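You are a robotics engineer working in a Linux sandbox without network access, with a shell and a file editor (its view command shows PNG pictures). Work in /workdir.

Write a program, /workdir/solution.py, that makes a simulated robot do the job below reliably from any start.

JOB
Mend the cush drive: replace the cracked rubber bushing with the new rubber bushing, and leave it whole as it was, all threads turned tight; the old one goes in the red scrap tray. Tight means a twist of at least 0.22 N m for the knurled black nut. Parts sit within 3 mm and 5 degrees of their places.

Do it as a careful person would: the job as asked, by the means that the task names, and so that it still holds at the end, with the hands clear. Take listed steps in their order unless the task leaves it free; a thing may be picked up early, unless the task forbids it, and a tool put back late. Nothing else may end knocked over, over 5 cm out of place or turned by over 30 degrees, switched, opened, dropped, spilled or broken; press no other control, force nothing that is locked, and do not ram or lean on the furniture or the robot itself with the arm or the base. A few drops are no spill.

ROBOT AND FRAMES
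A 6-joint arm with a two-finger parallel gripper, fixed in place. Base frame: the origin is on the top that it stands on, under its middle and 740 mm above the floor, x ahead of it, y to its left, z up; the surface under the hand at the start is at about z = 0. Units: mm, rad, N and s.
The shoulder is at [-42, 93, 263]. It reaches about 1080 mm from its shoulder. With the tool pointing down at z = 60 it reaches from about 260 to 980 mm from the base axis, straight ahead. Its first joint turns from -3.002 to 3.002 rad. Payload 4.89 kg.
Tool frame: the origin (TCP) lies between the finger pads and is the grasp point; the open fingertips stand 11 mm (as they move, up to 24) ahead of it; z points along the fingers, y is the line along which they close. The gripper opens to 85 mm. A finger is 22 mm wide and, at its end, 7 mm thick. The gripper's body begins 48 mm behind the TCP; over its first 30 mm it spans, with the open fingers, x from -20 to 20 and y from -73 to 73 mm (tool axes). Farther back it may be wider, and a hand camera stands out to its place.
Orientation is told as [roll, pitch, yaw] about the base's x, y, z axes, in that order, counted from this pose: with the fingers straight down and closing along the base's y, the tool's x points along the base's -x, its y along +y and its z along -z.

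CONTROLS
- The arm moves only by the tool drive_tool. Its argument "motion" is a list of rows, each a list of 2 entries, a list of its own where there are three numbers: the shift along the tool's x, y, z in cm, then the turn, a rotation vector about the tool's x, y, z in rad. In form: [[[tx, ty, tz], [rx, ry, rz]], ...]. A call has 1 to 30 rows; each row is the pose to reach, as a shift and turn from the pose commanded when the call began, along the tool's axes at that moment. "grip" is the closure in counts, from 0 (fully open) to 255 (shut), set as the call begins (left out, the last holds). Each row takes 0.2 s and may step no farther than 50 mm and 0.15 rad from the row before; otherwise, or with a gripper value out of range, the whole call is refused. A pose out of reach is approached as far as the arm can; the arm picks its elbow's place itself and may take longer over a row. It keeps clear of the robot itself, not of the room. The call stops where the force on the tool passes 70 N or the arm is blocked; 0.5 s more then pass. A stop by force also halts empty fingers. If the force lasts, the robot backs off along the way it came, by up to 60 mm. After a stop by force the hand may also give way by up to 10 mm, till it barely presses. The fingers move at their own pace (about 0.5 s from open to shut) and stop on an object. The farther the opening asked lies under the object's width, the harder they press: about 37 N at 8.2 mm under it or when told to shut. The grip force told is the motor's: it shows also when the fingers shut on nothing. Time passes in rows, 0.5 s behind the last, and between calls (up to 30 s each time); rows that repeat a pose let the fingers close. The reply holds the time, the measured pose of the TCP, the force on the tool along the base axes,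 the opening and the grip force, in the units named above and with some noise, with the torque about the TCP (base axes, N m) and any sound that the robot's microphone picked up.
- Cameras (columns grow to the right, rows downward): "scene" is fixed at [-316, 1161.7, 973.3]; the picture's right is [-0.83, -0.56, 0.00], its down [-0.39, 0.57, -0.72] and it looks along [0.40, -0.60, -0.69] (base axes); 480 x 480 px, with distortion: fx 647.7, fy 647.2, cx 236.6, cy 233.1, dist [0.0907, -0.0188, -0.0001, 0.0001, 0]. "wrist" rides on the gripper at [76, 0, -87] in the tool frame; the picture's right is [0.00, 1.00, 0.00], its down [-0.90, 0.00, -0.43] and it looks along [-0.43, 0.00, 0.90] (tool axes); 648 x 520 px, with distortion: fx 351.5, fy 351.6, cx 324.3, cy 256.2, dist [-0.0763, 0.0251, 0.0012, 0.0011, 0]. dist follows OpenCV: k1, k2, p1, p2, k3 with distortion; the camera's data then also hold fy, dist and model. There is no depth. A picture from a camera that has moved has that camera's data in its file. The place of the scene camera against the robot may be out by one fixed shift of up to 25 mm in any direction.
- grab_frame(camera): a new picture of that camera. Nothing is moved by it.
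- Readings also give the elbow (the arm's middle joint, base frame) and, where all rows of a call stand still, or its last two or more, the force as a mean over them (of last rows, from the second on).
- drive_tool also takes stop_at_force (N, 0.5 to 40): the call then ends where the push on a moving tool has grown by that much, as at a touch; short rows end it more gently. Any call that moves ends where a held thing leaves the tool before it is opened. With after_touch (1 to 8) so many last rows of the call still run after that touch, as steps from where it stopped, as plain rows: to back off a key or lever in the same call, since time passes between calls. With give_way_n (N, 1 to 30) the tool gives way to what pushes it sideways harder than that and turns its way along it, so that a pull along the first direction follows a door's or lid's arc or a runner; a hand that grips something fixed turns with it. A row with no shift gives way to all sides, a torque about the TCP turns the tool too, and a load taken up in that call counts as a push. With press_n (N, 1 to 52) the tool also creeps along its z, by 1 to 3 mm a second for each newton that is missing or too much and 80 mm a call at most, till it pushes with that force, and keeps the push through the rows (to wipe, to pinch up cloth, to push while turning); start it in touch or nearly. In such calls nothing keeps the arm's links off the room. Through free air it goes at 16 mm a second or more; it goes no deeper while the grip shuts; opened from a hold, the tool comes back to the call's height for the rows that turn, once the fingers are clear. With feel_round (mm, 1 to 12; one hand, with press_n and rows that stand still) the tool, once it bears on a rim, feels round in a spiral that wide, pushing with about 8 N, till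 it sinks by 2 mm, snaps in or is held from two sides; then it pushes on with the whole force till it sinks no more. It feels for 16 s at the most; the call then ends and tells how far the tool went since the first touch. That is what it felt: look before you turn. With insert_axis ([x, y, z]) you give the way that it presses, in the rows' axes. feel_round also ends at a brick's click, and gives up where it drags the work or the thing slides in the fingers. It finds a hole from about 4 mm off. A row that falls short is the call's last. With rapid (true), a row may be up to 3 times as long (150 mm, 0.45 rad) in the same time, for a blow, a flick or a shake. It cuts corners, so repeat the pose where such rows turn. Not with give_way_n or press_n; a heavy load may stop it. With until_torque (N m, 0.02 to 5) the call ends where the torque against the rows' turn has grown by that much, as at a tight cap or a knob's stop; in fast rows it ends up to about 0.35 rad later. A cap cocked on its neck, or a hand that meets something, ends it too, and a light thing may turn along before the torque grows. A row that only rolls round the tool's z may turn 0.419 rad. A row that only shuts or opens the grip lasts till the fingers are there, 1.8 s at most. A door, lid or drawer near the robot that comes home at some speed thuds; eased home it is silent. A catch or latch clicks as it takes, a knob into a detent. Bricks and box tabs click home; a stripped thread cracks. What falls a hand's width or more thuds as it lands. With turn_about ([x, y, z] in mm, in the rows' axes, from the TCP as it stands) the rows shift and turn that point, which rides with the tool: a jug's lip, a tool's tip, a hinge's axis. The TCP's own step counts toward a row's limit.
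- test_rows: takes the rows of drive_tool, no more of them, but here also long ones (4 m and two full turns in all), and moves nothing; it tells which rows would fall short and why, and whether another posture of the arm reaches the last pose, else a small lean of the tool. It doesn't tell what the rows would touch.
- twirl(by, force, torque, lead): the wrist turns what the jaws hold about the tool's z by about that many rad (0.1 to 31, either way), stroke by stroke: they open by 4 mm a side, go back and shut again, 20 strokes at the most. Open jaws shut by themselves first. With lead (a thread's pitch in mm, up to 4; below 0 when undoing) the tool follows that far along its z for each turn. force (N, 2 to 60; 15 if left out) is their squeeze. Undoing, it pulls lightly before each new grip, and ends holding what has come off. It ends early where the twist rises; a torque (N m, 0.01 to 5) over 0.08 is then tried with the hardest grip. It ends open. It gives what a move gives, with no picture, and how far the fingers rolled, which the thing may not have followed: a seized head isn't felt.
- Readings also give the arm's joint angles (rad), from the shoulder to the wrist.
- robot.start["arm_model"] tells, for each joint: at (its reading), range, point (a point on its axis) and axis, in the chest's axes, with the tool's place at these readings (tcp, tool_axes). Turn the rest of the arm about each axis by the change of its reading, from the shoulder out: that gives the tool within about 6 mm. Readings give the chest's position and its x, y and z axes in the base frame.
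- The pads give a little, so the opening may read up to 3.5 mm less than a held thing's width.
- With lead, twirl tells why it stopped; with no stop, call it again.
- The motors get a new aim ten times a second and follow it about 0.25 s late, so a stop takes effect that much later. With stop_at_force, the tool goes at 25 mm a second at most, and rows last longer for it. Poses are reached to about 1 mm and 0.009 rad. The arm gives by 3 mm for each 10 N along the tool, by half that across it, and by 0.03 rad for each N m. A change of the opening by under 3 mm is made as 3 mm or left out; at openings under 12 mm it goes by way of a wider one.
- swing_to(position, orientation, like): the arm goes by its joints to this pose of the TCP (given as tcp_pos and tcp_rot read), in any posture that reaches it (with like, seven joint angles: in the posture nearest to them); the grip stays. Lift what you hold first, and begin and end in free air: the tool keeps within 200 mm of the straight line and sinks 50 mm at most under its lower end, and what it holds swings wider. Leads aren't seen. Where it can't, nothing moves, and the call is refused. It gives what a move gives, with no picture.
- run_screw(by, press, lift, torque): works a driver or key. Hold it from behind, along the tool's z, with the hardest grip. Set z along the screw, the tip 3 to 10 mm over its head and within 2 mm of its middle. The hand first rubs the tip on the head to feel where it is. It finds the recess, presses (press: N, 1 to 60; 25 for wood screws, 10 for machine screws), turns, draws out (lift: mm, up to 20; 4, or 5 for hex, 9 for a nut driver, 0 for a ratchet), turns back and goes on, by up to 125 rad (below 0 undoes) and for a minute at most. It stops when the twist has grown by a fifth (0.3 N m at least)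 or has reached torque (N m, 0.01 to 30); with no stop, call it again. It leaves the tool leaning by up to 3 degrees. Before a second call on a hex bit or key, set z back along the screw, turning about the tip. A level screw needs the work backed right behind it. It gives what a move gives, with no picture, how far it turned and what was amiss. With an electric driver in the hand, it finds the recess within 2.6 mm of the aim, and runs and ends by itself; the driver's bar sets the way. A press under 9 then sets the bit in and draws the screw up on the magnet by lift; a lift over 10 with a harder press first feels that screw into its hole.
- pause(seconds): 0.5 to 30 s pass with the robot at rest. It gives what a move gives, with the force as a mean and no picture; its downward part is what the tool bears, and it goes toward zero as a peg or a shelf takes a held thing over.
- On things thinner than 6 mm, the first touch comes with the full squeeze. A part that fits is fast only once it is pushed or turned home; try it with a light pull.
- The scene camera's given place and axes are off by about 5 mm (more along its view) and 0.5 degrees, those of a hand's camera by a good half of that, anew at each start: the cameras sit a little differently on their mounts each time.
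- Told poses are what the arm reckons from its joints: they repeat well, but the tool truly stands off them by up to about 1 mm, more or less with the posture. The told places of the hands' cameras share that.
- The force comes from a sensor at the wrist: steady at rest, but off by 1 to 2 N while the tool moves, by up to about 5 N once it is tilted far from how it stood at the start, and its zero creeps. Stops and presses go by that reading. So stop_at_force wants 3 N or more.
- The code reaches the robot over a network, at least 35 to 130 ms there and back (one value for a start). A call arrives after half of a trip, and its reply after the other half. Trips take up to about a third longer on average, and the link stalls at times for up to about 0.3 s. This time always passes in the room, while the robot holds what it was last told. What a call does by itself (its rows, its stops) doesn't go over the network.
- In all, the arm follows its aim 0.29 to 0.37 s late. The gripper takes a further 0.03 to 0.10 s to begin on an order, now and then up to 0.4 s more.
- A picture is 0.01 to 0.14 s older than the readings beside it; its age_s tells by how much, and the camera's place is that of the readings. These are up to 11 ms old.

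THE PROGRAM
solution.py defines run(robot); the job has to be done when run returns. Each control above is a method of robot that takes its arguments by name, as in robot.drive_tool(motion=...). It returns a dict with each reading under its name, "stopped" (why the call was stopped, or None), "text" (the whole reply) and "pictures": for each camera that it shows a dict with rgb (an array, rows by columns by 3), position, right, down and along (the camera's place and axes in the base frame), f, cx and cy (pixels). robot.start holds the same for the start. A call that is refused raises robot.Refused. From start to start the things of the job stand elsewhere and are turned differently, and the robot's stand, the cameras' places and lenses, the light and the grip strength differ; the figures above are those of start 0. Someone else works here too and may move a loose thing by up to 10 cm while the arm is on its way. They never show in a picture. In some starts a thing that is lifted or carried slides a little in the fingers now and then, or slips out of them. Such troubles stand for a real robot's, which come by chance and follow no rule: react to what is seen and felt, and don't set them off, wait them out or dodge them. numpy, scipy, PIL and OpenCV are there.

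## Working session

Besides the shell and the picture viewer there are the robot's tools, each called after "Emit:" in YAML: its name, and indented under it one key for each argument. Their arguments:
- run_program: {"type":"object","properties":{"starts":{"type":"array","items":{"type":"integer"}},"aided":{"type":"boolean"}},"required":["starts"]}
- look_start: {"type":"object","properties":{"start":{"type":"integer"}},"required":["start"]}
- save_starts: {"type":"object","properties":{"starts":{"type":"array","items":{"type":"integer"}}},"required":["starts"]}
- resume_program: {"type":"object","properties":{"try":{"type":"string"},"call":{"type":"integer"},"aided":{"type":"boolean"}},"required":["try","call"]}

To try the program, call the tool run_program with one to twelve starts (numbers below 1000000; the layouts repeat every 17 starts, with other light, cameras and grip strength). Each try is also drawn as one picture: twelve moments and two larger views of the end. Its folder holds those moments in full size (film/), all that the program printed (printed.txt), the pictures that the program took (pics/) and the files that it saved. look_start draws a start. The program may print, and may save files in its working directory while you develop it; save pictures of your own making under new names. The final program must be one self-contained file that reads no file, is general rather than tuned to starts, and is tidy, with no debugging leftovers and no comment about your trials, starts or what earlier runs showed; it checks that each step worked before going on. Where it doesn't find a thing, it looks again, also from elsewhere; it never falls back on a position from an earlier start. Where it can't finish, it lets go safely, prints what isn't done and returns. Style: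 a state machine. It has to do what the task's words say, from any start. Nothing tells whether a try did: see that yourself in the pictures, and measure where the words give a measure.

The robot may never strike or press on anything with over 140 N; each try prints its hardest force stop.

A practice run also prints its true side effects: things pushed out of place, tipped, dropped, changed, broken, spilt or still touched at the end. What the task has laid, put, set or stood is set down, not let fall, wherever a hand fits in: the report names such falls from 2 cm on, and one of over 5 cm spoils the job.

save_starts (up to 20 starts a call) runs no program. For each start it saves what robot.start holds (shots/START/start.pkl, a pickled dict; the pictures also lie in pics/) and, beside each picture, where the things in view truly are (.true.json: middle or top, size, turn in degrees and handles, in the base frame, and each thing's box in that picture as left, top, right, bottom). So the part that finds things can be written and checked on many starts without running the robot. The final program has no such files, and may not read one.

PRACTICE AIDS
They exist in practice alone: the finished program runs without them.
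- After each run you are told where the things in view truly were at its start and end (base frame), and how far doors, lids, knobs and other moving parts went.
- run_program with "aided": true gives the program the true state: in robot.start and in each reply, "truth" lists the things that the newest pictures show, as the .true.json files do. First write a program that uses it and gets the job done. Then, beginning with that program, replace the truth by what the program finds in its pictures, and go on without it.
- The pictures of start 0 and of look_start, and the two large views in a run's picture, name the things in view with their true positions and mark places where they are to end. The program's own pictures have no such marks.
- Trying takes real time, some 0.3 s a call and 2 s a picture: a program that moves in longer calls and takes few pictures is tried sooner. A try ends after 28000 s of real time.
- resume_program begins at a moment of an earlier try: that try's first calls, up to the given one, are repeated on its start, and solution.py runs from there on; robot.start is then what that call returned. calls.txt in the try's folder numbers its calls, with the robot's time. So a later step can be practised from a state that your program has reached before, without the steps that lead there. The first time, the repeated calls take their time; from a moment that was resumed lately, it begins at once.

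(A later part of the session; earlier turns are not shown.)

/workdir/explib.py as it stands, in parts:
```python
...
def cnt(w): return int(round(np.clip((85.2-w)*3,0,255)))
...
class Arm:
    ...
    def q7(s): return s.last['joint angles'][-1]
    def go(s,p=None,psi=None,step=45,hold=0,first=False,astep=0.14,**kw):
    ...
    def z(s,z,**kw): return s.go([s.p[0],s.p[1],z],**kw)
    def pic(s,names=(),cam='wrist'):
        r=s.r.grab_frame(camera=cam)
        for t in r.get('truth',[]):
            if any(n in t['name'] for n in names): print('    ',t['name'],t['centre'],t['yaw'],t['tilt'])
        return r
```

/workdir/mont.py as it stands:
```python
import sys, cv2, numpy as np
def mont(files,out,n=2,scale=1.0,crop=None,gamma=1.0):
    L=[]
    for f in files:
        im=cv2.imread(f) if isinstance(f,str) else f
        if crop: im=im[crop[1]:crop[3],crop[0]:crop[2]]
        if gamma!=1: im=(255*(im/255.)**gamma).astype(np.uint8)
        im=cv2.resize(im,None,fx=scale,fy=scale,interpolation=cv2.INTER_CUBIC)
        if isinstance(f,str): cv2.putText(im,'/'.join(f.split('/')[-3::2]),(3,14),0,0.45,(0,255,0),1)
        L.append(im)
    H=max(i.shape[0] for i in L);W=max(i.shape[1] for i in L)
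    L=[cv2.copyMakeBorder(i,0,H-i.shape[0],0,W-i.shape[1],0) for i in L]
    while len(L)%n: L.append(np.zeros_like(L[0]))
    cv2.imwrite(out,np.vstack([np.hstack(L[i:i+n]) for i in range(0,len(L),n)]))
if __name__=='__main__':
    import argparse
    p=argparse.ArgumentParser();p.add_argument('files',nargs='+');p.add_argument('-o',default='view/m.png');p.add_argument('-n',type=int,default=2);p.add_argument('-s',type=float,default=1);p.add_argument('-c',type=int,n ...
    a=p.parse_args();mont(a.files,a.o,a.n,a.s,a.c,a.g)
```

View /workdir/view/m.png

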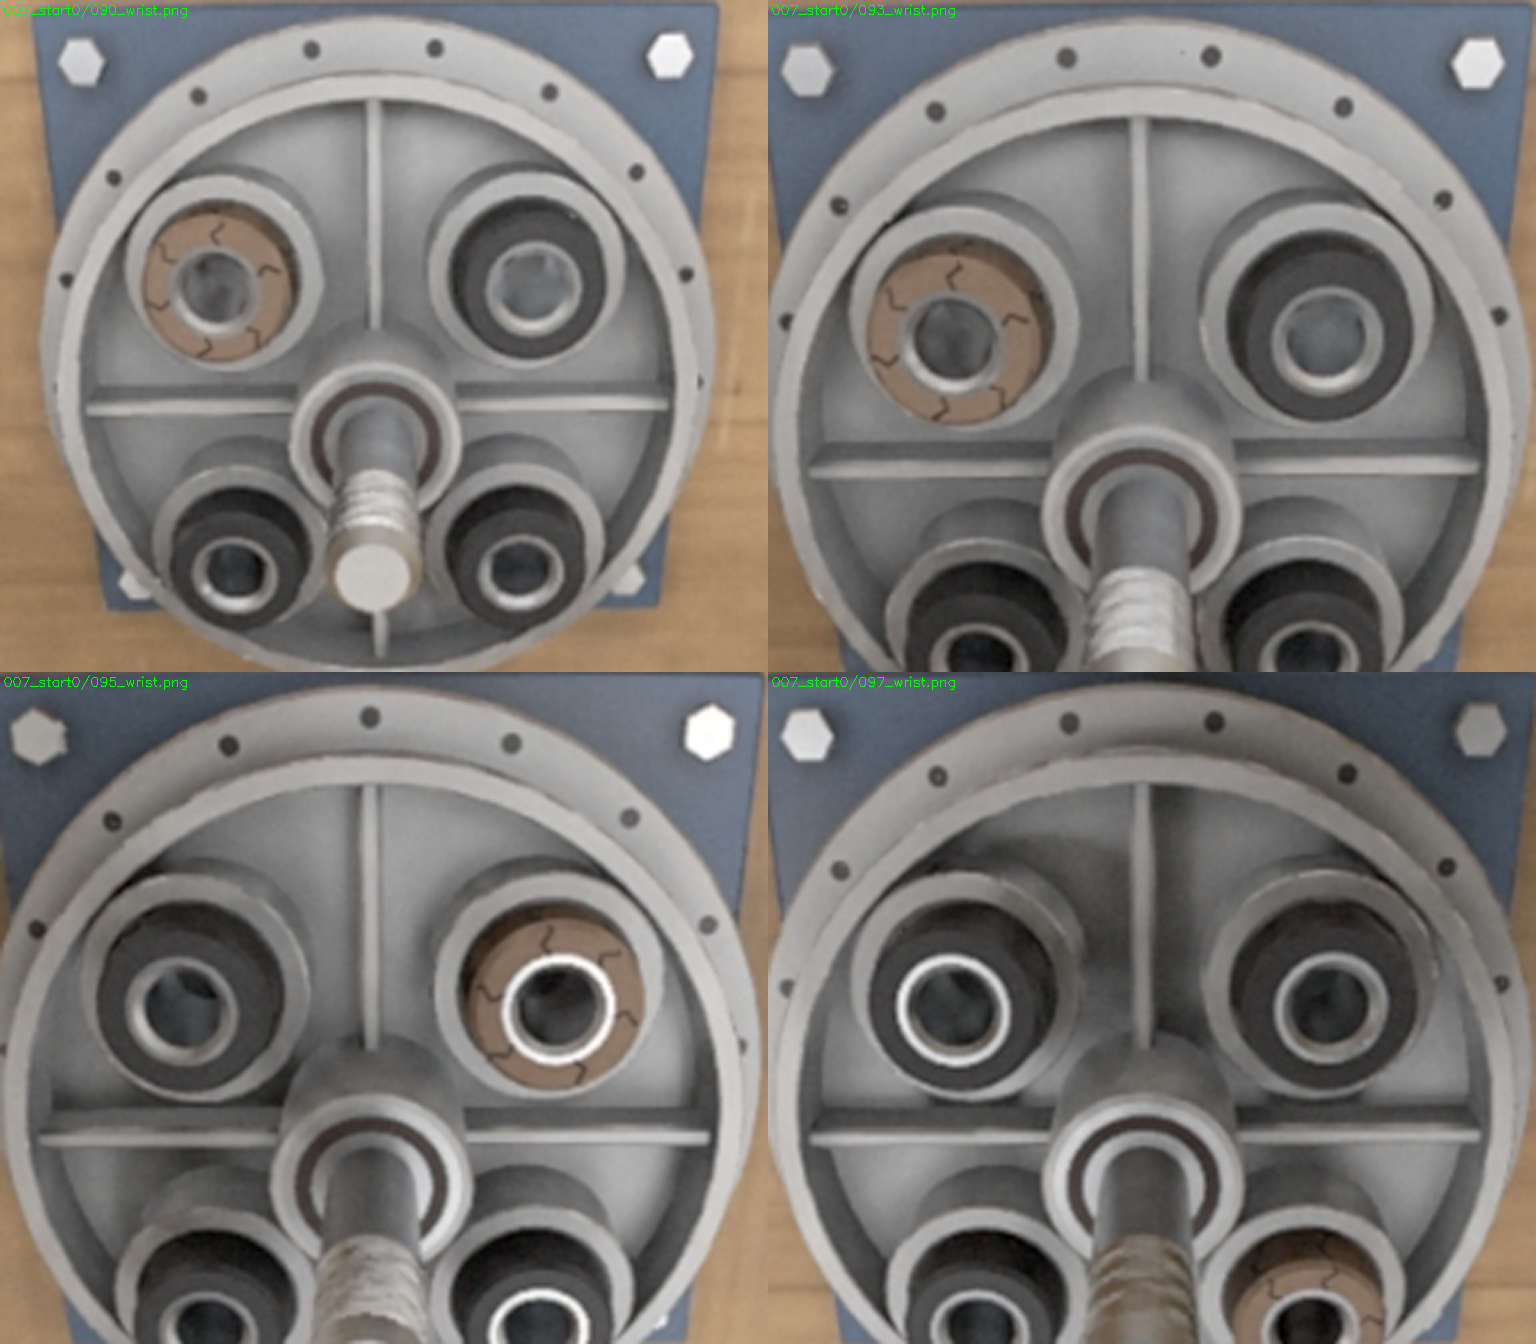

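```bash
cd /workdir; cat > exp.py <<'E'
def run(robot):
    a=Arm(robot)
    c=np.array([155,600,0.])
    k=np.array([125,570,0.])
    a.psi=3.14
    a.go(psi=0.785)
    a.go(k+[0,0,165],grip=cnt(30))
    a.go(grip=cnt(38))
    a.z(105)
    a.z(75,step=3,stop_at_force=4)
    a.z(a.p[2]+2); zg=a.p[2]
    a.go(grip=255,hold=1); a.pic(['crack'])
    a.z(zg+22,step=2,hold=2,stop_at_force=40); a.pic(['crack'])
    a.z(180); a.pic(['crack'])
    a.go([140,390,180]); a.z(65); a.z(30,step=5,stop_at_force=4)
    a.go(grip=cnt(44)); a.z(120); a.pic(['crack'])
    a.z(200); a.go(k+[0,0,200],psi=0.785); a.z(140); a.pic()
    a.z(200)
    a.go([278,594,200],psi=1.57,grip=cnt(50)); a.z(100); a.pic(['new'])
    a.z(zg-45,step=20); a.go(grip=255,hold=1); a.pic(['new'])
    a.z(200); a.pic(['new'])
    a.go(k+[0,0,200],psi=0.785); a.z(zg+25,hold=1); a.pic(['new'])
    a.z(zg-5,step=2,stop_at_force=6); a.pic(['new'])
    a.go(press_n=15,hold=5); a.pic(['new'])
    a.go(grip=cnt(40)); a.z(180); a.pic(['new'])
    a.go([-35.4,599.5,180],psi=0,grip=cnt(58)); a.z(56.8); a.go(grip=255,hold=1)
    a.z(215); a.go(c+[0,0,215],step=25); a.z(185,hold=2); a.pic(['carrier'])
    a.z(108,step=4,stop_at_force=10); a.pic(['carrier'])
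    a.go(grip=cnt(56)); a.z(200); a.pic(['carrier'])
    a.go([25.8,709.9,200],grip=cnt(44)); a.z(26); a.go(grip=255,hold=1)
    a.z(200); a.go(c+[0,0,200]); a.z(170,hold=1); a.z(120,step=4,stop_at_force=5); a.pic(['collar'])
    a.go(grip=cnt(44)); a.z(200)
    a.go([25.1,490.6,200],grip=cnt(52)); a.z(24); a.go(grip=255,hold=1)
    a.z(200); a.go(c+[0,0,200]); a.go(psi=a.psi+a.q7()+2.8); a.z(170,hold=1); a.pic(['nut'])
    a.z(140,step=3,stop_at_force=5); a.pic(['nut'])
E
cat explib.py exp.py > solution.py
```

```text
(no output)
```

Emit:
resume_program:
  try: "runs/007_start0"
  call: 77
  aided: true

```text
start 0: the program ran to its end; ended at 219 s after 73 calls; force stops 2, the hardest at 72 N; side effects: cd nut is still touched; picture: runs/008_start0/film.png
truly, at the start (base frame, mm): new rubber bushing middle [278.0, 594.0, 16.0], turned -83.0 degrees; black rubber bushing middle [125.0, 630.0, 61.0], turned -90.0 degrees; gold sprocket carrier middle [155.0, 600.0, 78.0], turned -90.0 degrees; axle collar middle [155.0, 600.0, 108.0], turned -90.0 degrees; knurled black nut middle [155.0, 600.0, 124.0], turned -90.0 degrees; red scrap tray inside top [140.0, 390.0, 4.0], turned -90.0 degrees; leaflet middle [474.0, 552.0, 133.0], turned -81.0 degrees; red scrap tray middle [140.0, 390.0, 15.0], turned -90.0 degrees
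truly, at the end (base frame, mm): black rubber bushing middle [185.0, 630.0, 61.0], turned -90.0 degrees; black rubber bushing middle [125.0, 630.0, 61.0], turned -90.0 degrees; gold sprocket carrier middle [155.0, 600.0, 107.0], turned -89.0 degrees; axle collar middle [155.0, 600.0, 137.0], turned -90.0 degrees; knurled black nut middle [153.0, 598.0, 153.0], turned -8.0 degrees; cracked rubber bushing middle [125.0, 571.0, 61.0], turned -84.0 degrees; red scrap tray inside top [140.0, 390.0, 4.0], turned -90.0 degrees; red scrap tray middle [140.0, 390.0, 15.0], turned -90.0 degrees; leaflet middle [474.0, 552.0, 133.0], turned -81.0 degrees; blue brake shoes box middle [-55.0, 820.0, 16.0], turned -88.0 degrees; small yellow marked gear middle [-75.0, 360.0, 9.0], turned -96.0 degrees
 r[0.028, -0.004, 0.0] F[0.6, -0.1, -0.3] T[0.03, 0.08, 0.02] w26.0 ['stops so far: 2, the hardest at 72 N']
go [155. 600. 120.] 0 {'stop_at_force': 5} -> t203.4 p[155.3, 599.0, 158.3] r[0.028, -0.005, -0.002] F[0.7, 0.2, -0.7] T[0.11, -0.04, 0.0] w26.0 ['stops so far: 2, the hardest at 72 N', "stopped in row 6: the force on the tool changed by as much as was asked; the commanded pose now lies on the row's line, as far along as the tool got"]
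     axle collar [155.0, 599.0, 140.0] -90.0 1
go [155.3 599.  158.3] 0 {'grip': 124} -> t204.7 p[154.4, 598.4, 158.4] r[0.028, -0.005, -0.002] F[0.35, 0.02, -0.33] T[0.01, 0.02, 0.0] w44.1 ['stops so far: 2, the hardest at 72 N']
go [155.3 599.  200. ] 0 {} -> t205.7 p[154.2, 596.6, 200.4] r[0.028, -0.005, -0.002] F[0.1, -0.8, -0.7] T[0.13, 0.02, 0.0] w44.1 ['stops so far: 2, the hardest at 72 N']
go [ 25.1 490.6 200. ] 0 {'grip': 100} -> t207.2 p[23.8, 489.4, 197.4] r[0.03, -0.007, -0.002] F[0.0, 0.6, -0.7] T[-0.06, 0.0, 0.01] w52.1 ['stops so far: 2, the hardest at 72 N']
go [ 25.1 490.6  24. ] 0 {} -> t208.8 p[24.0, 493.2, 21.8] r[0.024, -0.004, -0.002] F[0.1, -0.3, 0.2] T[0.06, 0.0, 0.02] w52.1 ['stops so far: 2, the hardest at 72 N']
go [ 25.1 490.6  24. ] 0 {'grip': 255} -> t210.2 p[24.3, 493.6, 23.6] r[0.023, -0.004, 0.0] F[-0.97, -2.34, 4.85] T[0.07, 0.04, -0.02] w34.0 ['stops so far: 2, the hardest at 72 N']
go [ 25.1 490.6 200. ] 0 {} -> t211.7 p[23.6, 489.0, 197.3] r[0.023, -0.004, 0.0] F[0.2, 0.1, -1.7] T[0.0, 0.03, -0.01] w34.0 ['stops so far: 2, the hardest at 72 N']
go [155. 600. 200.] 0 {} -> t213.3 p[154.3, 598.2, 200.7] r[0.023, -0.004, 0.0] F[0.2, -0.6, -1.2] T[0.1, 0.0, -0.01] w34.0 ['stops so far: 2, the hardest at 72 N']
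go [155. 600. 200.] 3.99 {} -> t216.1 p[154.1, 598.3, 200.6] r[-0.011, 0.021, -2.297] F[0.1, -0.4, -1.0] T[0.07, -0.01, 0.01] w34.0 ['stops so far: 2, the hardest at 72 N']
go [155. 600. 170.] 3.99 {} -> t217.2 p[154.3, 598.5, 170.6] r[-0.011, 0.021, -2.298] F[0.2, 0.2, -0.2] T[0.0, 0.03, 0.01] w34.0 ['stops so far: 2, the hardest at 72 N']
     knurled black nut [153.0, 598.0, 154.0] -8.0 2
go [155. 600. 140.] 3.99 {'stop_at_force': 5} -> t218.5 p[154.2, 598.7, 169.3] r[-0.011, 0.021, -2.298] F[0.1, 0.1, -0.4] T[0.02, -0.01, 0.02] w34.0 ['stops so far: 2, the hardest at 72 N', "stopped in row 3: the force on the tool changed by as much as was asked; the commanded pose now lies on the row's line, as far along as the tool got"]
     knurled black nut [153.0, 598.0, 153.0] -8.0 2
```

```bash
cd /workdir; D=$(ls -d runs/* | tail -1); echo $D; cat $D/printed.txt | cut -c1-170 | grep -E "stop|press|    |grip': 255" ; cat $D/calls.txt | tail -2; ls $D/pics/*.png | xargs -n1 basename | tr '\n' ' '; python3 mont.py $(ls $D/pics/*wrist.png | tail -18 | head -12) -n 4 -c 174 120 474 420 -s 1.25 -g 0.8
```

```text
runs/008_start0
go [125. 570.  75.] 0.79 {'stop_at_force': 4} -> t141.5 p[125.3, 570.3, 75.6] r[0.002, 0.003, 0.778] F[-0.3, 0.2, 0.0] T[0.01, -0.02, 0.02] w37.6 
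go [125. 570.  77.] 0.79 {'grip': 255} -> t143.8 p[125.3, 570.2, 77.6] r[0.002, 0.002, 0.78] F[0.51, 0.01, -0.51] T[-0.77, -0.4, -0.31] w37.6 
     cracked rubber bushing [125.0, 570.0, 61.0] -90.0 0
go [125. 570.  99.] 0.79 {'stop_at_force': 40} -> t146.5 p[125.2, 570.1, 77.8] r[0.002, 0.002, 0.782] F[0.1, -1.2, -0.8] T[-0.17, -0.07, -0.12] w37.6 ["stopped in row 10:
     cracked rubber bushing [125.0, 570.0, 61.0] -90.0 0
go [125.2 570.1 180. ] 0.79 {} -> t147.8 p[125.0, 570.0, 78.4] r[0.0, 0.002, 0.784] F[2.1, -0.8, -0.3] T[0.71, 0.62, 0.35] w37.6 ['stops so far: 1, the hardest at 71 N', 
     cracked rubber bushing [125.0, 570.0, 61.0] -90.0 0
go [140. 390. 180.] 0.79 {} -> t148.9 p[124.9, 569.2, 78.6] r[0.014, -0.021, 0.784] F[-2.2, 2.8, -0.5] T[-0.85, -0.59, -0.37] w37.6 ['stops so far: 2, the hardest at 72 N
go [124.9 569.2  65. ] 0.79 {} -> t149.9 p[124.8, 569.2, 78.5] r[0.014, -0.023, 0.784] F[-3.1, -8.8, 29.3] T[0.01, 0.01, 0.11] w37.6 ['stops so far: 2, the hardest at 72 
go [124.9 569.2  30. ] 0.79 {'stop_at_force': 4} -> t151.0 p[124.9, 569.2, 78.5] r[0.014, -0.021, 0.784] F[0.5, 0.4, -0.4] T[0.47, 0.29, 0.41] w37.6 ['stops so far: 2, th
go [124.9 569.2  78.5] 0.79 {'grip': 124} -> t152.1 p[124.9, 569.2, 78.4] r[0.014, -0.021, 0.784] F[-0.02, 0.36, -0.5] T[-0.01, 0.03, 0.0] w43.7 ['stops so far: 2, the ha
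go [124.9 569.2 120. ] 0.79 {} -> t153.1 p[124.4, 568.0, 119.7] r[0.014, -0.021, 0.784] F[0.3, 0.1, -0.7] T[0.0, 0.04, -0.01] w43.7 ['stops so far: 2, the hardest at 72 N
     cracked rubber bushing [125.0, 570.0, 61.0] -90.0 0
go [124.9 569.2 200. ] 0.79 {} -> t154.4 p[124.4, 565.9, 199.4] r[0.014, -0.021, 0.784] F[0.3, -0.4, -0.6] T[0.06, 0.03, -0.01] w43.7 ['stops so far: 2, the hardest at 72
go [125. 570. 200.] 0.79 {} -> t155.3 p[124.3, 567.1, 199.5] r[0.014, -0.021, 0.784] F[0.1, -0.2, -0.7] T[0.04, 0.0, -0.01] w43.7 ['stops so far: 2, the hardest at 72 N']
go [125. 570. 140.] 0.79 {} -> t156.5 p[124.8, 568.5, 139.3] r[0.014, -0.019, 0.784] F[0.1, 0.5, -0.5] T[-0.06, 0.01, 0.01] w43.7 ['stops so far: 2, the hardest at 72 N']
go [125. 570. 200.] 0.79 {} -> t157.8 p[124.6, 567.0, 199.8] r[0.014, -0.021, 0.784] F[0.1, 0.2, -1.3] T[-0.01, 0.01, -0.01] w43.7 ['stops so far: 2, the hardest at 72 N'
go [278. 594. 200.] 1.57 {'grip': 106} -> t159.7 p[277.5, 590.8, 200.6] r[0.002, -0.024, 1.567] F[-0.1, -0.4, -0.3] T[0.06, -0.02, 0.0] w49.6 ['stops so far: 2, the harde
go [278. 594. 100.] 1.57 {} -> t161.1 p[277.6, 593.0, 101.5] r[0.0, -0.024, 1.565] F[0.5, 0.1, -0.3] T[-0.01, 0.06, 0.01] w49.6 ['stops so far: 2, the hardest at 72 N']
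     new rubber bushing [278.0, 594.0, 16.0] -83.0 0
go [278. 594.  32.] 1.57 {} -> t162.7 p[278.1, 594.2, 33.4] r[0.0, -0.026, 1.565] F[0.6, 0.1, 1.1] T[0.03, 0.06, -0.01] w49.6 ['stops so far: 2, the hardest at 72 N']
go [278. 594.  32.] 1.57 {'grip': 255} -> t164.3 p[277.9, 594.2, 33.3] r[-0.005, -0.03, 1.564] F[0.27, 0.11, 0.33] T[0.01, 0.05, 0.0] w27.5 ['stops so far: 2, the hardest
     new rubber bushing [278.0, 594.0, 16.0] -83.0 0
go [278. 594. 200.] 1.57 {} -> t165.9 p[277.0, 590.2, 201.0] r[-0.005, -0.023, 1.564] F[0.8, 0.7, -1.2] T[-0.1, 0.12, -0.03] w27.5 ['stops so far: 2, the hardest at 72 N'
     new rubber bushing [277.0, 590.0, 184.0] -83.0 0
go [125. 570. 200.] 0.79 {} -> t168.0 p[124.2, 567.2, 199.8] r[0.014, -0.021, 0.782] F[0.7, -0.2, -1.2] T[0.04, 0.1, -0.01] w27.5 ['stops so far: 2, the hardest at 72 N']
go [125. 570. 102.] 0.79 {} -> t169.6 p[124.8, 569.4, 107.8] r[0.009, -0.021, 0.78] F[-1.6, -5.6, 16.3] T[-0.11, -0.04, -0.1] w27.5 ['stops so far: 2, the hardest at 72 N
     new rubber bushing [124.0, 568.0, 93.0] -127.0 0
go [125. 570.  72.] 0.79 {'stop_at_force': 6} -> t171.4 p[125.4, 569.9, 101.1] r[0.011, -0.026, 0.78] F[1.7, 0.3, 1.1] T[0.04, 0.01, 0.01] w27.3 ['stops so far: 2, the ha
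     new rubber bushing [123.0, 568.0, 93.0] -120.0 0
go [125.4 569.9 101.1] 0.79 {'press_n': 15} -> t173.4 p[125.4, 570.1, 101.0] r[0.009, -0.024, 0.78] F[0.97, -2.41, 12.75] T[-0.06, -0.14, 0.0] w27.3 ['stops so far: 2, th
     new rubber bushing [123.0, 568.0, 93.0] -120.0 0
go [125.4 570.1 101. ] 0.79 {'grip': 136} -> t175.6 p[125.4, 570.1, 101.0] r[0.009, -0.024, 0.78] F[-0.17, -0.23, -0.35] T[0.07, -0.05, 0.01] w40.3 ['stops so far: 2, the
go [125.4 570.1 180. ] 0.79 {} -> t176.7 p[124.4, 567.7, 173.1] r[0.016, -0.024, 0.78] F[0.4, -0.3, -0.8] T[0.05, 0.06, -0.01] w40.3 ['stops so far: 2, the hardest at 72 
     new rubber bushing [123.0, 568.0, 93.0] -120.0 0
go [-35.4 599.5 180. ] 0 {'grip': 82} -> t178.8 p[-36.7, 597.3, 173.5] r[0.023, -0.009, -0.004] F[0.5, -0.5, 0.0] T[0.1, 0.06, 0.0] w58.4 ['stops so far: 2, the hardest a
go [-35.4 599.5  56.8] 0 {} -> t180.1 p[-35.7, 601.5, 52.6] r[0.03, -0.007, -0.002] F[0.5, 0.2, 7.3] T[0.27, 0.08, 0.03] w58.8 ['stops so far: 2, the hardest at 72 N']
go [-35.4 599.5  56.8] 0 {'grip': 255} -> t181.5 p[-35.9, 601.6, 53.8] r[0.028, -0.007, -0.002] F[0.23, 0.22, 9.51] T[0.02, -0.03, 0.0] w44.1 ['stops so far: 2, the harde
go [-35.4 599.5 215. ] 0 {} -> t183.0 p[-36.5, 596.3, 208.4] r[0.021, -0.007, -0.002] F[0.2, -0.2, -6.3] T[0.05, 0.01, 0.0] w44.1 ['stops so far: 2, the hardest at 72 N']
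go [155. 600. 215.] 0 {} -> t185.5 p[154.1, 596.8, 208.4] r[0.023, -0.007, -0.002] F[-0.4, 0.4, -5.1] T[-0.04, -0.08, -0.01] w44.1 ['stops so far: 2, the hardest at 72 N'
go [155. 600. 185.] 0 {} -> t187.1 p[153.8, 597.2, 178.8] r[0.023, -0.007, -0.002] F[0.4, 0.59, -5.64] T[-0.01, 0.07, 0.02] w44.1 ['stops so far: 2, the hardest at 72 N']
     gold sprocket carrier [154.0, 598.0, 146.0] -90.0 0
go [155. 600. 108.] 0 {'stop_at_force': 10} -> t190.5 p[154.7, 599.6, 139.8] r[0.021, -0.009, 0.0] F[-0.3, 0.4, -3.0] T[0.0, -0.08, 0.04] w44.1 ['stops so far: 2, the har
     gold sprocket carrier [154.0, 600.0, 107.0] -89.0 3
go [154.7 599.6 139.8] 0 {'grip': 88} -> t191.6 p[154.6, 598.7, 141.2] r[0.028, -0.004, -0.002] F[0.33, 0.88, 1.27] T[-0.1, 0.08, -0.01] w55.6 ['stops so far: 2, the hard
go [154.7 599.6 200. ] 0 {} -> t192.7 p[153.8, 596.7, 199.6] r[0.028, -0.004, 0.0] F[0.2, 0.1, -1.3] T[0.01, 0.02, 0.0] w55.6 ['stops so far: 2, the hardest at 72 N']
     gold sprocket carrier [155.0, 600.0, 107.0] -89.0 3
go [ 25.8 709.9 200. ] 0 {'grip': 124} -> t194.4 p[24.6, 707.5, 201.8] r[0.024, -0.007, 0.0] F[0.3, -0.2, -0.3] T[0.07, 0.04, 0.01] w43.7 ['stops so far: 2, the hardest a
go [ 25.8 709.9  26. ] 0 {} -> t195.9 p[25.8, 711.4, 28.1] r[0.026, -0.003, -0.002] F[0.5, 0.0, 0.0] T[0.02, 0.06, 0.01] w43.7 ['stops so far: 2, the hardest at 72 N']
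go [ 25.8 709.9  26. ] 0 {'grip': 255} -> t197.5 p[25.8, 711.4, 28.2] r[0.026, -0.003, -0.002] F[0.43, 0.15, -0.03] T[0.02, 0.04, 0.02] w26.0 ['stops so far: 2, the harde
go [ 25.8 709.9 200. ] 0 {} -> t199.0 p[25.5, 707.2, 202.0] r[0.026, -0.003, 0.0] F[0.3, 0.1, -1.5] T[0.0, 0.03, -0.01] w26.0 ['stops so far: 2, the hardest at 72 N']
go [155. 600. 200.] 0 {} -> t200.6 p[154.0, 597.2, 200.0] r[0.028, -0.004, -0.002] F[-0.1, 0.3, -0.7] T[-0.03, -0.02, 0.01] w26.0 ['stops so far: 2, the hardest at 72 N']
go [155. 600. 170.] 0 {} -> t201.7 p[154.4, 597.6, 169.4] r[0.028, -0.004, 0.0] F[0.6, -0.1, -0.3] T[0.03, 0.08, 0.02] w26.0 ['stops so far: 2, the hardest at 72 N']
go [155. 600. 120.] 0 {'stop_at_force': 5} -> t203.4 p[155.3, 599.0, 158.3] r[0.028, -0.005, -0.002] F[0.7, 0.2, -0.7] T[0.11, -0.04, 0.0] w26.0 ['stops so far: 2, the ha
     axle collar [155.0, 599.0, 140.0] -90.0 1
go [155.3 599.  158.3] 0 {'grip': 124} -> t204.7 p[154.4, 598.4, 158.4] r[0.028, -0.005, -0.002] F[0.35, 0.02, -0.33] T[0.01, 0.02, 0.0] w44.1 ['stops so far: 2, the hard
go [155.3 599.  200. ] 0 {} -> t205.7 p[154.2, 596.6, 200.4] r[0.028, -0.005, -0.002] F[0.1, -0.8, -0.7] T[0.13, 0.02, 0.0] w44.1 ['stops so far: 2, the hardest at 72 N']
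go [ 25.1 490.6 200. ] 0 {'grip': 100} -> t207.2 p[23.8, 489.4, 197.4] r[0.03, -0.007, -0.002] F[0.0, 0.6, -0.7] T[-0.06, 0.0, 0.01] w52.1 ['stops so far: 2, the hardest 
go [ 25.1 490.6  24. ] 0 {} -> t208.8 p[24.0, 493.2, 21.8] r[0.024, -0.004, -0.002] F[0.1, -0.3, 0.2] T[0.06, 0.0, 0.02] w52.1 ['stops so far: 2, the hardest at 72 N']
go [ 25.1 490.6  24. ] 0 {'grip': 255} -> t210.2 p[24.3, 493.6, 23.6] r[0.023, -0.004, 0.0] F[-0.97, -2.34, 4.85] T[0.07, 0.04, -0.02] w34.0 ['stops so far: 2, the hardes
go [ 25.1 490.6 200. ] 0 {} -> t211.7 p[23.6, 489.0, 197.3] r[0.023, -0.004, 0.0] F[0.2, 0.1, -1.7] T[0.0, 0.03, -0.01] w34.0 ['stops so far: 2, the hardest at 72 N']
go [155. 600. 200.] 0 {} -> t213.3 p[154.3, 598.2, 200.7] r[0.023, -0.004, 0.0] F[0.2, -0.6, -1.2] T[0.1, 0.0, -0.01] w34.0 ['stops so far: 2, the hardest at 72 N']
go [155. 600. 200.] 3.99 {} -> t216.1 p[154.1, 598.3, 200.6] r[-0.011, 0.021, -2.297] F[0.1, -0.4, -1.0] T[0.07, -0.01, 0.01] w34.0 ['stops so far: 2, the hardest at 72 N
go [155. 600. 170.] 3.99 {} -> t217.2 p[154.3, 598.5, 170.6] r[-0.011, 0.021, -2.298] F[0.2, 0.2, -0.2] T[0.0, 0.03, 0.01] w34.0 ['stops so far: 2, the hardest at 72 N']
     knurled black nut [153.0, 598.0, 154.0] -8.0 2
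go [155. 600. 140.] 3.99 {'stop_at_force': 5} -> t218.5 p[154.2, 598.7, 169.3] r[-0.011, 0.021, -2.298] F[0.1, 0.1, -0.4] T[0.02, -0.01, 0.02] w34.0 ['stops so far: 2, th
     knurled black nut [153.0, 598.0, 153.0] -8.0 2
149 218.5 s drive_tool
150 218.6 s grab_frame
098_wrist.png 108_wrist.png 110_wrist.png 112_wrist.png 119_wrist.png 123_wrist.png 128_wrist.png 131_wrist.png 133_wrist.png 137_wrist.png 139_wrist.png 141_wrist.png 144_wrist.png 152_wrist.png 155_wrist.png 158_wrist.png 167_wrist.png 178_wrist.png 180_wrist.png 
```

View /workdir/view/m.png

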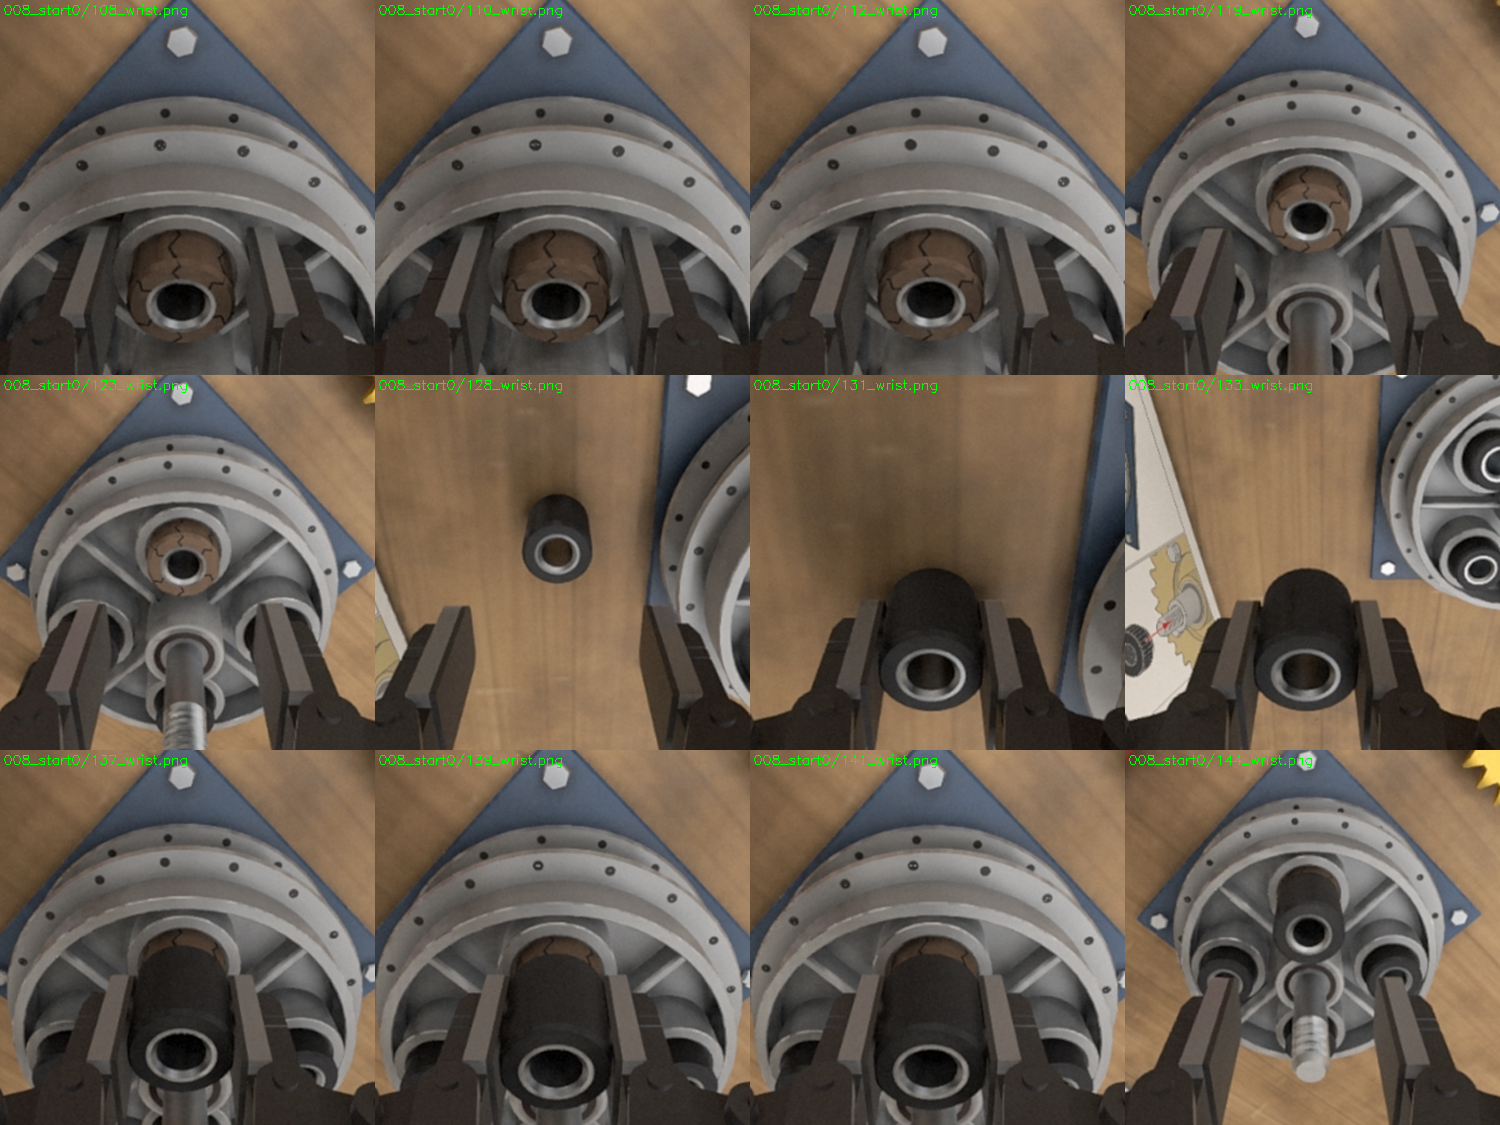

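```bash
cd /workdir; cat > vis0.py <<'E'
import json, numpy as np, cv2
from scipy.spatial.transform import Rotation as Ro
from scipy.optimize import least_squares
from scipy import ndimage as ndi
np.set_printoptions(precision=2,suppress=True,linewidth=150)
def load(path):
    path=path.replace('.png','')
    d=json.load(open(path+'.json')); d['rgb']=cv2.imread(path+'.png')[:,:,::-1].copy(); return d
class Cam:
    def __init__(s,d):
        s.d=d; s.rgb=d['rgb']; A=np.array([d['right'],d['down'],d['along']],float).T
        u,_,v=np.linalg.svd(A); s.A=u@v; s.p=np.array(d['position'],float)
    def pose(s,m): return s.A@Ro.from_rotvec(m[3:]).as_matrix(), s.p+s.A@m[:3]
    def proj(s,P,m):
        A,p=s.pose(m); q=(np.asarray(P,float)-p)@A; x,y=q[...,0]/q[...,2],q[...,1]/q[...,2]
        k1,k2,p1,p2,k3=s.d['dist']; r=x*x+y*y; g=1+r*(k1+r*(k2+r*k3))
        return np.stack([s.d['f']*(x*g+2*p1*x*y+p2*(r+2*x*x))+s.d['cx'], s.d['fy']*(y*g+p1*(r+2*y*y)+2*p2*x*y)+s.d['cy']],-1)
    def rect(s,c,z,half,res,m):
        g=np.arange(-half,half+1e-6,res); X,Y=np.meshgrid(g,-g)
        uv=s.proj(np.stack([X+c[0],Y+c[1],0*X+z],-1),m).astype(np.float32)
        return cv2.remap(s.rgb,uv[...,0],uv[...,1],cv2.INTER_CUBIC)
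E
cat > /tmp/cal.py <<'E'
import sys; sys.path.insert(0,'/workdir')
from vis0 import *
F=['runs/002_start0/pics/%03d_wrist'%i for i in (8,10,12,15,17)]+['runs/007_start0/pics/%03d_wrist'%i for i in (36,47,66)]
C=[Cam(load(f)) for f in F]
m0=np.zeros(6)
def pts(x): 
    a=x[2]+np.pi/4+np.arange(4)*np.pi/2
    return np.c_[x[0]+x[3]*np.cos(a),x[1]+x[3]*np.sin(a),np.full(4,x[4])]
x=np.array([155,600,0,42.43,92])
obs=[]
for c in C:
    f=c.rgb.astype(np.float32); g=f[...,2]/(f[...,0]+1)
    lab,n=ndi.label(cv2.GaussianBlur(g,(0,0),0.7)>0.62)
    for k,u in enumerate(c.proj(pts(x),m0)):
        w=lab[int(u[1])-6:int(u[1])+7,int(u[0])-6:int(u[0])+7]; w=w[w>0]
        if not len(w): continue
        M=lab==np.bincount(w).argmax()
        if M.sum()>2500: continue
        yy,xx=np.nonzero(M); obs.append((c,k,np.array([xx.mean(),yy.mean()]))); 
def res(v):
    P=pts([v[6],v[7],v[8],42.43,v[9]])
    return np.concatenate([c.proj(P[k],v[:6])-u for c,k,u in obs]+[v[:3]/3*.3,v[3:6]/.005*.3,[(v[9]-92)/2*.3]])
r=least_squares(res,np.r_[m0,155,600,0,92],loss='soft_l1',f_scale=.4,x_scale=[1,1,1,.01,.01,.01,1,1,.01,1])
print(len(obs),r.x[:3],r.x[3:6]*1000,r.x[6:]); print(res(r.x).round(1)); np.save('/tmp/m0.npy',r.x)
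for c in C: print(c.d.get('age_s'),c.p)
E
python3 /tmp/cal.py
```

```text
29 [ 2.25 -3.61  2.41] [ 3.09 -2.55  1.6 ] [155.45 600.82   0.    93.34]
[ 0.1  0.6  0.1  0.3 -0.4  0.4  0.1  1.   0.1  0.1  0.2 -0.1 -0.  -0.3 -0.2 -0.1 -0.   0.2 -0.1  0.2 -0.   0.3  0.1 -0.1 -0.1  0.3  0.4  0.2 -0.1
 -0.4 -0.2  0.2  0.1 -0.1 -0.1 -0.5  0.2 -0.7 -0.3 -0.4 -0.1  0.1 -0.3 -0.   0.1  0.2  0.4 -0.2  0.2 -0.3 -0.2 -0.1  0.2 -0.1 -0.1 -0.1 -0.  -0.1
  0.2 -0.4  0.2  0.2 -0.2  0.1  0.2]
0.095 [ 77.6 600.4 346.2]
0.091 [ 78.4 600.8 276.4]
0.086 [ 78.1 600.  246.7]
0.117 [155.1 523.8 277. ]
0.103 [154.5 393.5 276.7]
0.109 [204.9 657.9 266.5]
0.095 [ 79.1 600.  251.8]
0.097 [ 78.2 600.6 252.1]
```

```bash
cd /workdir; cat >> vis0.py <<'E'
def grey(c):
    if not hasattr(c,'g'): c.g=cv2.GaussianBlur(np.sqrt(c.rgb.astype(np.float32).mean(2)),(0,0),0.6)
    return c.g
def ring(cx,cy,z,r,n=48):
    a=np.arange(n)*2*np.pi/n; N=np.c_[np.cos(a),np.sin(a),0*a]
    return np.array([cx,cy,z])+r*N,N
def edges(c,m,P,N,pol,reach,img=None):
    u=c.proj(P,m); T=np.cross([0,0,1.],N); t=c.proj(P+0.1*T,m)-u; n=np.c_[t[:,1],-t[:,0]]; n/=np.linalg.norm(n,axis=1)[:,None]
    n*=np.sign(((c.proj(P+0.1*N,m)-u)*n).sum(1))[:,None]
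    s=np.arange(-reach-.5,reach+.51,.25); S=u[:,None]+s[None,:,None]*n[:,None]
    v=ndi.map_coordinates(grey(c) if img is None else img,[S[...,1],S[...,0]],order=3,mode='nearest')
    d=(v[:,4:]-v[:,:-4]); d=d*pol if pol else abs(d); k=d.argmax(1)
    return u+s[2:-2][k][:,None]*n,n,d.max(1)*((k>0)&(k<d.shape[1]-1))
def fitring(C,m,x0,pol,free=(0,1,2,3),reach=(4,2.5,2),keep=None):
    x=np.array(x0,float); free=list(free)
    for R in reach:
        ob=[]
        for c in C:
            P,N=ring(*x); e,n,w=edges(c,m,P,N,pol,R); ok=w>0.35
            if keep is not None: ok&=keep(c,P,N)
            ob.append((c,e,n,ok))
        def res(v):
            y=x.copy(); y[free]=v; P,N=ring(*y)
            return np.concatenate([((c.proj(P,m)-e)*n).sum(1)[ok] for c,e,n,ok in ob])
        r=least_squares(res,x[free],loss='cauchy',f_scale=.4); x[free]=r.x
    return x,np.median(abs(r.fun)),len(r.fun)
def overlay(c,m,rings,box,s=4,gamma=.7):
    im=c.rgb[box[1]:box[3],box[0]:box[2],::-1]; im=(255*(im/255.)**gamma).astype(np.uint8); im=cv2.resize(im,None,fx=s,fy=s,interpolation=cv2.INTER_CUBIC)
    for x in rings:
        for u in (c.proj(ring(*x,n=60)[0],m)-box[:2]+.5)*s-.5: cv2.circle(im,(int(round(u[0])),int(round(u[1]))),1,(0,255,0),-1)
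    return im
E
cat > /tmp/geo.py <<'E'
import sys; sys.path.insert(0,'/workdir')
from vis0 import *; from mont import mont
v=np.load('/tmp/m0.npy'); m=v[:6]; cx,cy=v[6:8]
L=lambda r,*I:[Cam(load('runs/%03d_start0/pics/%03d_wrist'%(r,i))) for i in I]
C=L(7,90,93,95,97)+L(8,119,123)
near=lambda c,P,N:(N@(c.p-P.mean(0)))>-0.3*np.linalg.norm((c.p-P.mean(0))[:2])
out=[]
def F(name,C,x0,pol,**kw):
    x,e,n=fitring(C,m,x0,pol,**kw); print(name,x-[cx,cy,0,0],round(e,2),n); out.append(x); return x
F('drum rim out',C,[cx,cy,62,67],-1,reach=(6,4,2,2))
F('drum rim in',C,[cx,cy,62,63],1,reach=(6,4,2,2))
for dx,dy in ((-30,30),(30,30),(30,-30)):
    F('sleeve out',C[:4],[cx+dx,cy+dy,77,8.5],-1)
F('pocket out',C[:4],[cx-30,cy+30,62,19],-1,keep=near)
F('pocket in',C[:4],[cx-30,cy+30,62,15],1,keep=near)
F('axle tip',C[:4],[cx,cy,140,5],-1,reach=(6,4,2,2))
F('boss',C[:4],[cx,cy,77,13],1)
mont([overlay(c,m,out,(204,90,444,340),3) for c in (C[1],C[4])],'view/m.png')
C=L(7,87); out=[]
F('carrier seal out',L(7,66),[cx,cy,99,16],1,free=(0,1,3))
F('carrier seal in',L(7,66),[cx,cy,99,12],-1,free=(0,1,3))
F('carrier race out',L(7,66),[cx,cy,99,18],-1,free=(0,1,3))
F('carrier bore',C,[-34.5,600,42,8.5],1,free=(0,1,3))
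F('collar out',L(7,61),[25.8,710.5,18,13],-1,free=(0,1,3))
F('collar in',L(7,61),[25.8,710.5,18,9],1,free=(0,1,3))
F('new sleeve out',L(8,128),[278.5,594.5,32,8.5],-1,free=(0,1,3))
F('new sleeve in',L(8,128),[278.5,594.5,32,6],1,free=(0,1,3))
E
python3 /tmp/geo.py
```

```text
drum rim out [ 0.02 -0.09 59.03 67.09] 0.27 237
drum rim in [-0.02 -0.06 58.86 62.92] 0.25 251
sleeve out [-29.91  29.74  74.12   9.02] 0.25 189
sleeve out [29.89 29.94 73.99  9.02] 0.25 192
sleeve out [ 29.98 -29.89  73.94   9.  ] 0.25 191
pocket out [-30.19  29.88  61.48  19.47] 0.25 115
pocket in [-29.93  29.77  62.67  15.42] 0.25 116
axle tip [  0.2    0.14 138.88   5.75] 0.52 53
boss [ 0.02 -0.1  76.37 12.87] 0.25 161
carrier seal out [-1.19 -0.07 99.   16.12] 0.01 40
carrier seal in [-1.12 -0.08 99.   11.  ] 0.02 39
carrier race out [-1.19 -0.08 99.   18.42] 0.03 29
carrier bore [-191.55   -0.42   42.      7.68] 0.26 48
collar out [-131.3   109.61   18.     12.68] 0.29 48
collar in [-130.68  109.67   18.      8.59] 0.07 34
new sleeve out [123.06  -8.11  32.     8.84] 0.01 48
new sleeve in [122.04  -6.91  32.     5.81] 0.31 21
```

View /workdir/view/m.png

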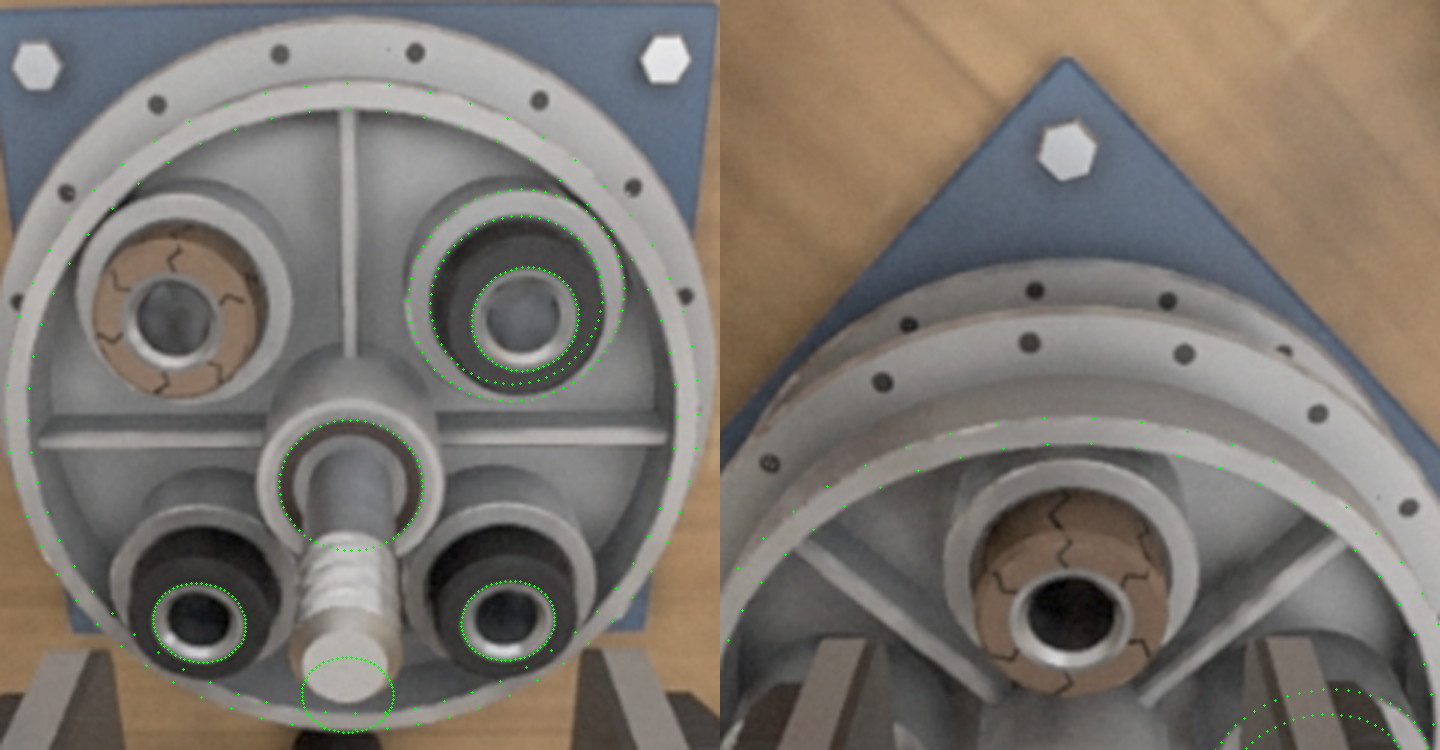

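```bash
cd /workdir; sed -i 's/(v\[9\]-92)\/2\*.3/(v[9]-96.4)*10/' /tmp/cal.py; python3 /tmp/cal.py | head -1
cat > /tmp/geo.py <<'E'
import sys; sys.path.insert(0,'/workdir')
from vis0 import *; from mont import mont
v=np.load('/tmp/m0.npy'); m=v[:6]; cx,cy=v[6:8]
L=lambda r,*I:[Cam(load('runs/%03d_start0/pics/%03d_wrist'%(r,i))) for i in I]
C=L(7,90,93,95,97)+L(8,119,123)
near=lambda c,P,N:(N@(c.p-P.mean(0)))>-0.3*np.linalg.norm((c.p-P.mean(0))[:2])
far=lambda c,P,N:(N@(c.p-P.mean(0)))<0.3*np.linalg.norm((c.p-P.mean(0))[:2])
out=[]
def F(name,C,x0,pol,**kw):
    x,e,n=fitring(C,m,x0,pol,**kw); print(name,x-[cx,cy,0,0],round(e,2),n); out.append(x); return x
F('drum rim out',C,[cx,cy,62,67],-1,reach=(6,4,2,2))
F('sleeve out',C[:4],[cx+30,cy+30,77,9],-1)
F('pocket out',C[:4],[cx-30,cy+30,65,19],-1,keep=near)
F('pocket in',C[:4],[cx-30,cy+30,65,15],1,keep=near)
F('axle tip',C[:4],[cx,cy,138,4.5],-1,reach=(3,2,2))
F('boss',C[:4],[cx,cy,79,13],1)
A=[overlay(C[1],m,out,(234,130,414,340),3.4)]
C=L(7,66); out=[]
F('carrier seal out',C,[cx,cy,99,16],1,free=(0,1,3))
F('carrier seal in',C,[cx,cy,99,12],-1,free=(0,1,3))
F('carrier race out',C,[cx,cy,99,18],-1,free=(0,1,3))
F('carrier recess',C,[cx,cy,94,35],1,free=(2,3),keep=far)
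F('carrier root',C,[cx,cy,94,59],-1,free=(2,3),keep=far)
A+=[overlay(C[0],m,out,(170,100,480,390),2.4)]
F('carrier bore',L(7,87),[-34.5,600,42,8.5],1,free=(0,1,3))
F('collar out',L(7,61),[25.8,710.5,18,13],-1,free=(0,1,3))
F('collar in',L(7,61),[25.8,710.5,18,9],1,free=(0,1,3))
F('new sleeve out',L(8,128),[278.5,594.5,32,9],-1,free=(0,1,3))
out=[]
C=L(2,8,10,12,15)
F('nut top',C,[cx,cy,131,17],1,keep=far)
F('tip',C,[cx,cy,138,5],-1,keep=far)
F('nut in',C,[cx,cy,131,7.5],-1)
A+=[overlay(C[2],m,out,(250,210,400,370),4.4)]
mont(A,'view/m.png',3)
c=L(7,66)[0]; r=c.rect([cx,cy],94,75,.2,m); cv2.imwrite('view/r.png',np.hstack([r,L(2,15)[0].rect([cx,cy],94,75,.2,m)])[:,:,::-1])
E
python3 /tmp/geo.py
```

```text
29 [ 2.25 -2.31 -0.34] [ 3.   -2.53  1.59] [155.45 600.83   0.    96.4 ]
drum rim out [ 0.04 -0.1  62.1  67.1 ] 0.27 238
sleeve out [29.9  29.94 77.04  9.02] 0.25 192
pocket out [-30.16  29.86  64.55  19.46] 0.25 115
pocket in [-29.93  29.76  65.75  15.42] 0.24 116
axle tip [  0.02  -0.1  135.86   5.64] 0.25 179
boss [ 0.03 -0.11 79.45 12.87] 0.25 161
carrier seal out [ 0.42 -0.11 99.   16.45] 0.0 40
carrier seal in [ 0.5  -0.11 99.   11.24] 0.02 39
carrier race out [ 0.42 -0.11 99.   18.79] 0.01 30
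carrier recess [ 0.    0.   91.16 36.67] 0.25 26
carrier root [ 0.    0.   93.97 60.02] 0.13 6
carrier bore [-190.23   -0.51   42.      7.83] 0.21 48
collar out [-129.57  109.57   18.     12.97] 0.36 48
collar in [-129.98  109.65   18.      7.87] 0.21 42
new sleeve out [123.13  -6.57  32.     9.01] 0.01 48
nut top [  0.03  -0.07 130.57  16.9 ] 0.24 99
tip [  0.07  -0.05 135.75   5.67] 0.03 116
nut in [ -0.12  -0.06 130.91   7.53] 0.28 157
```

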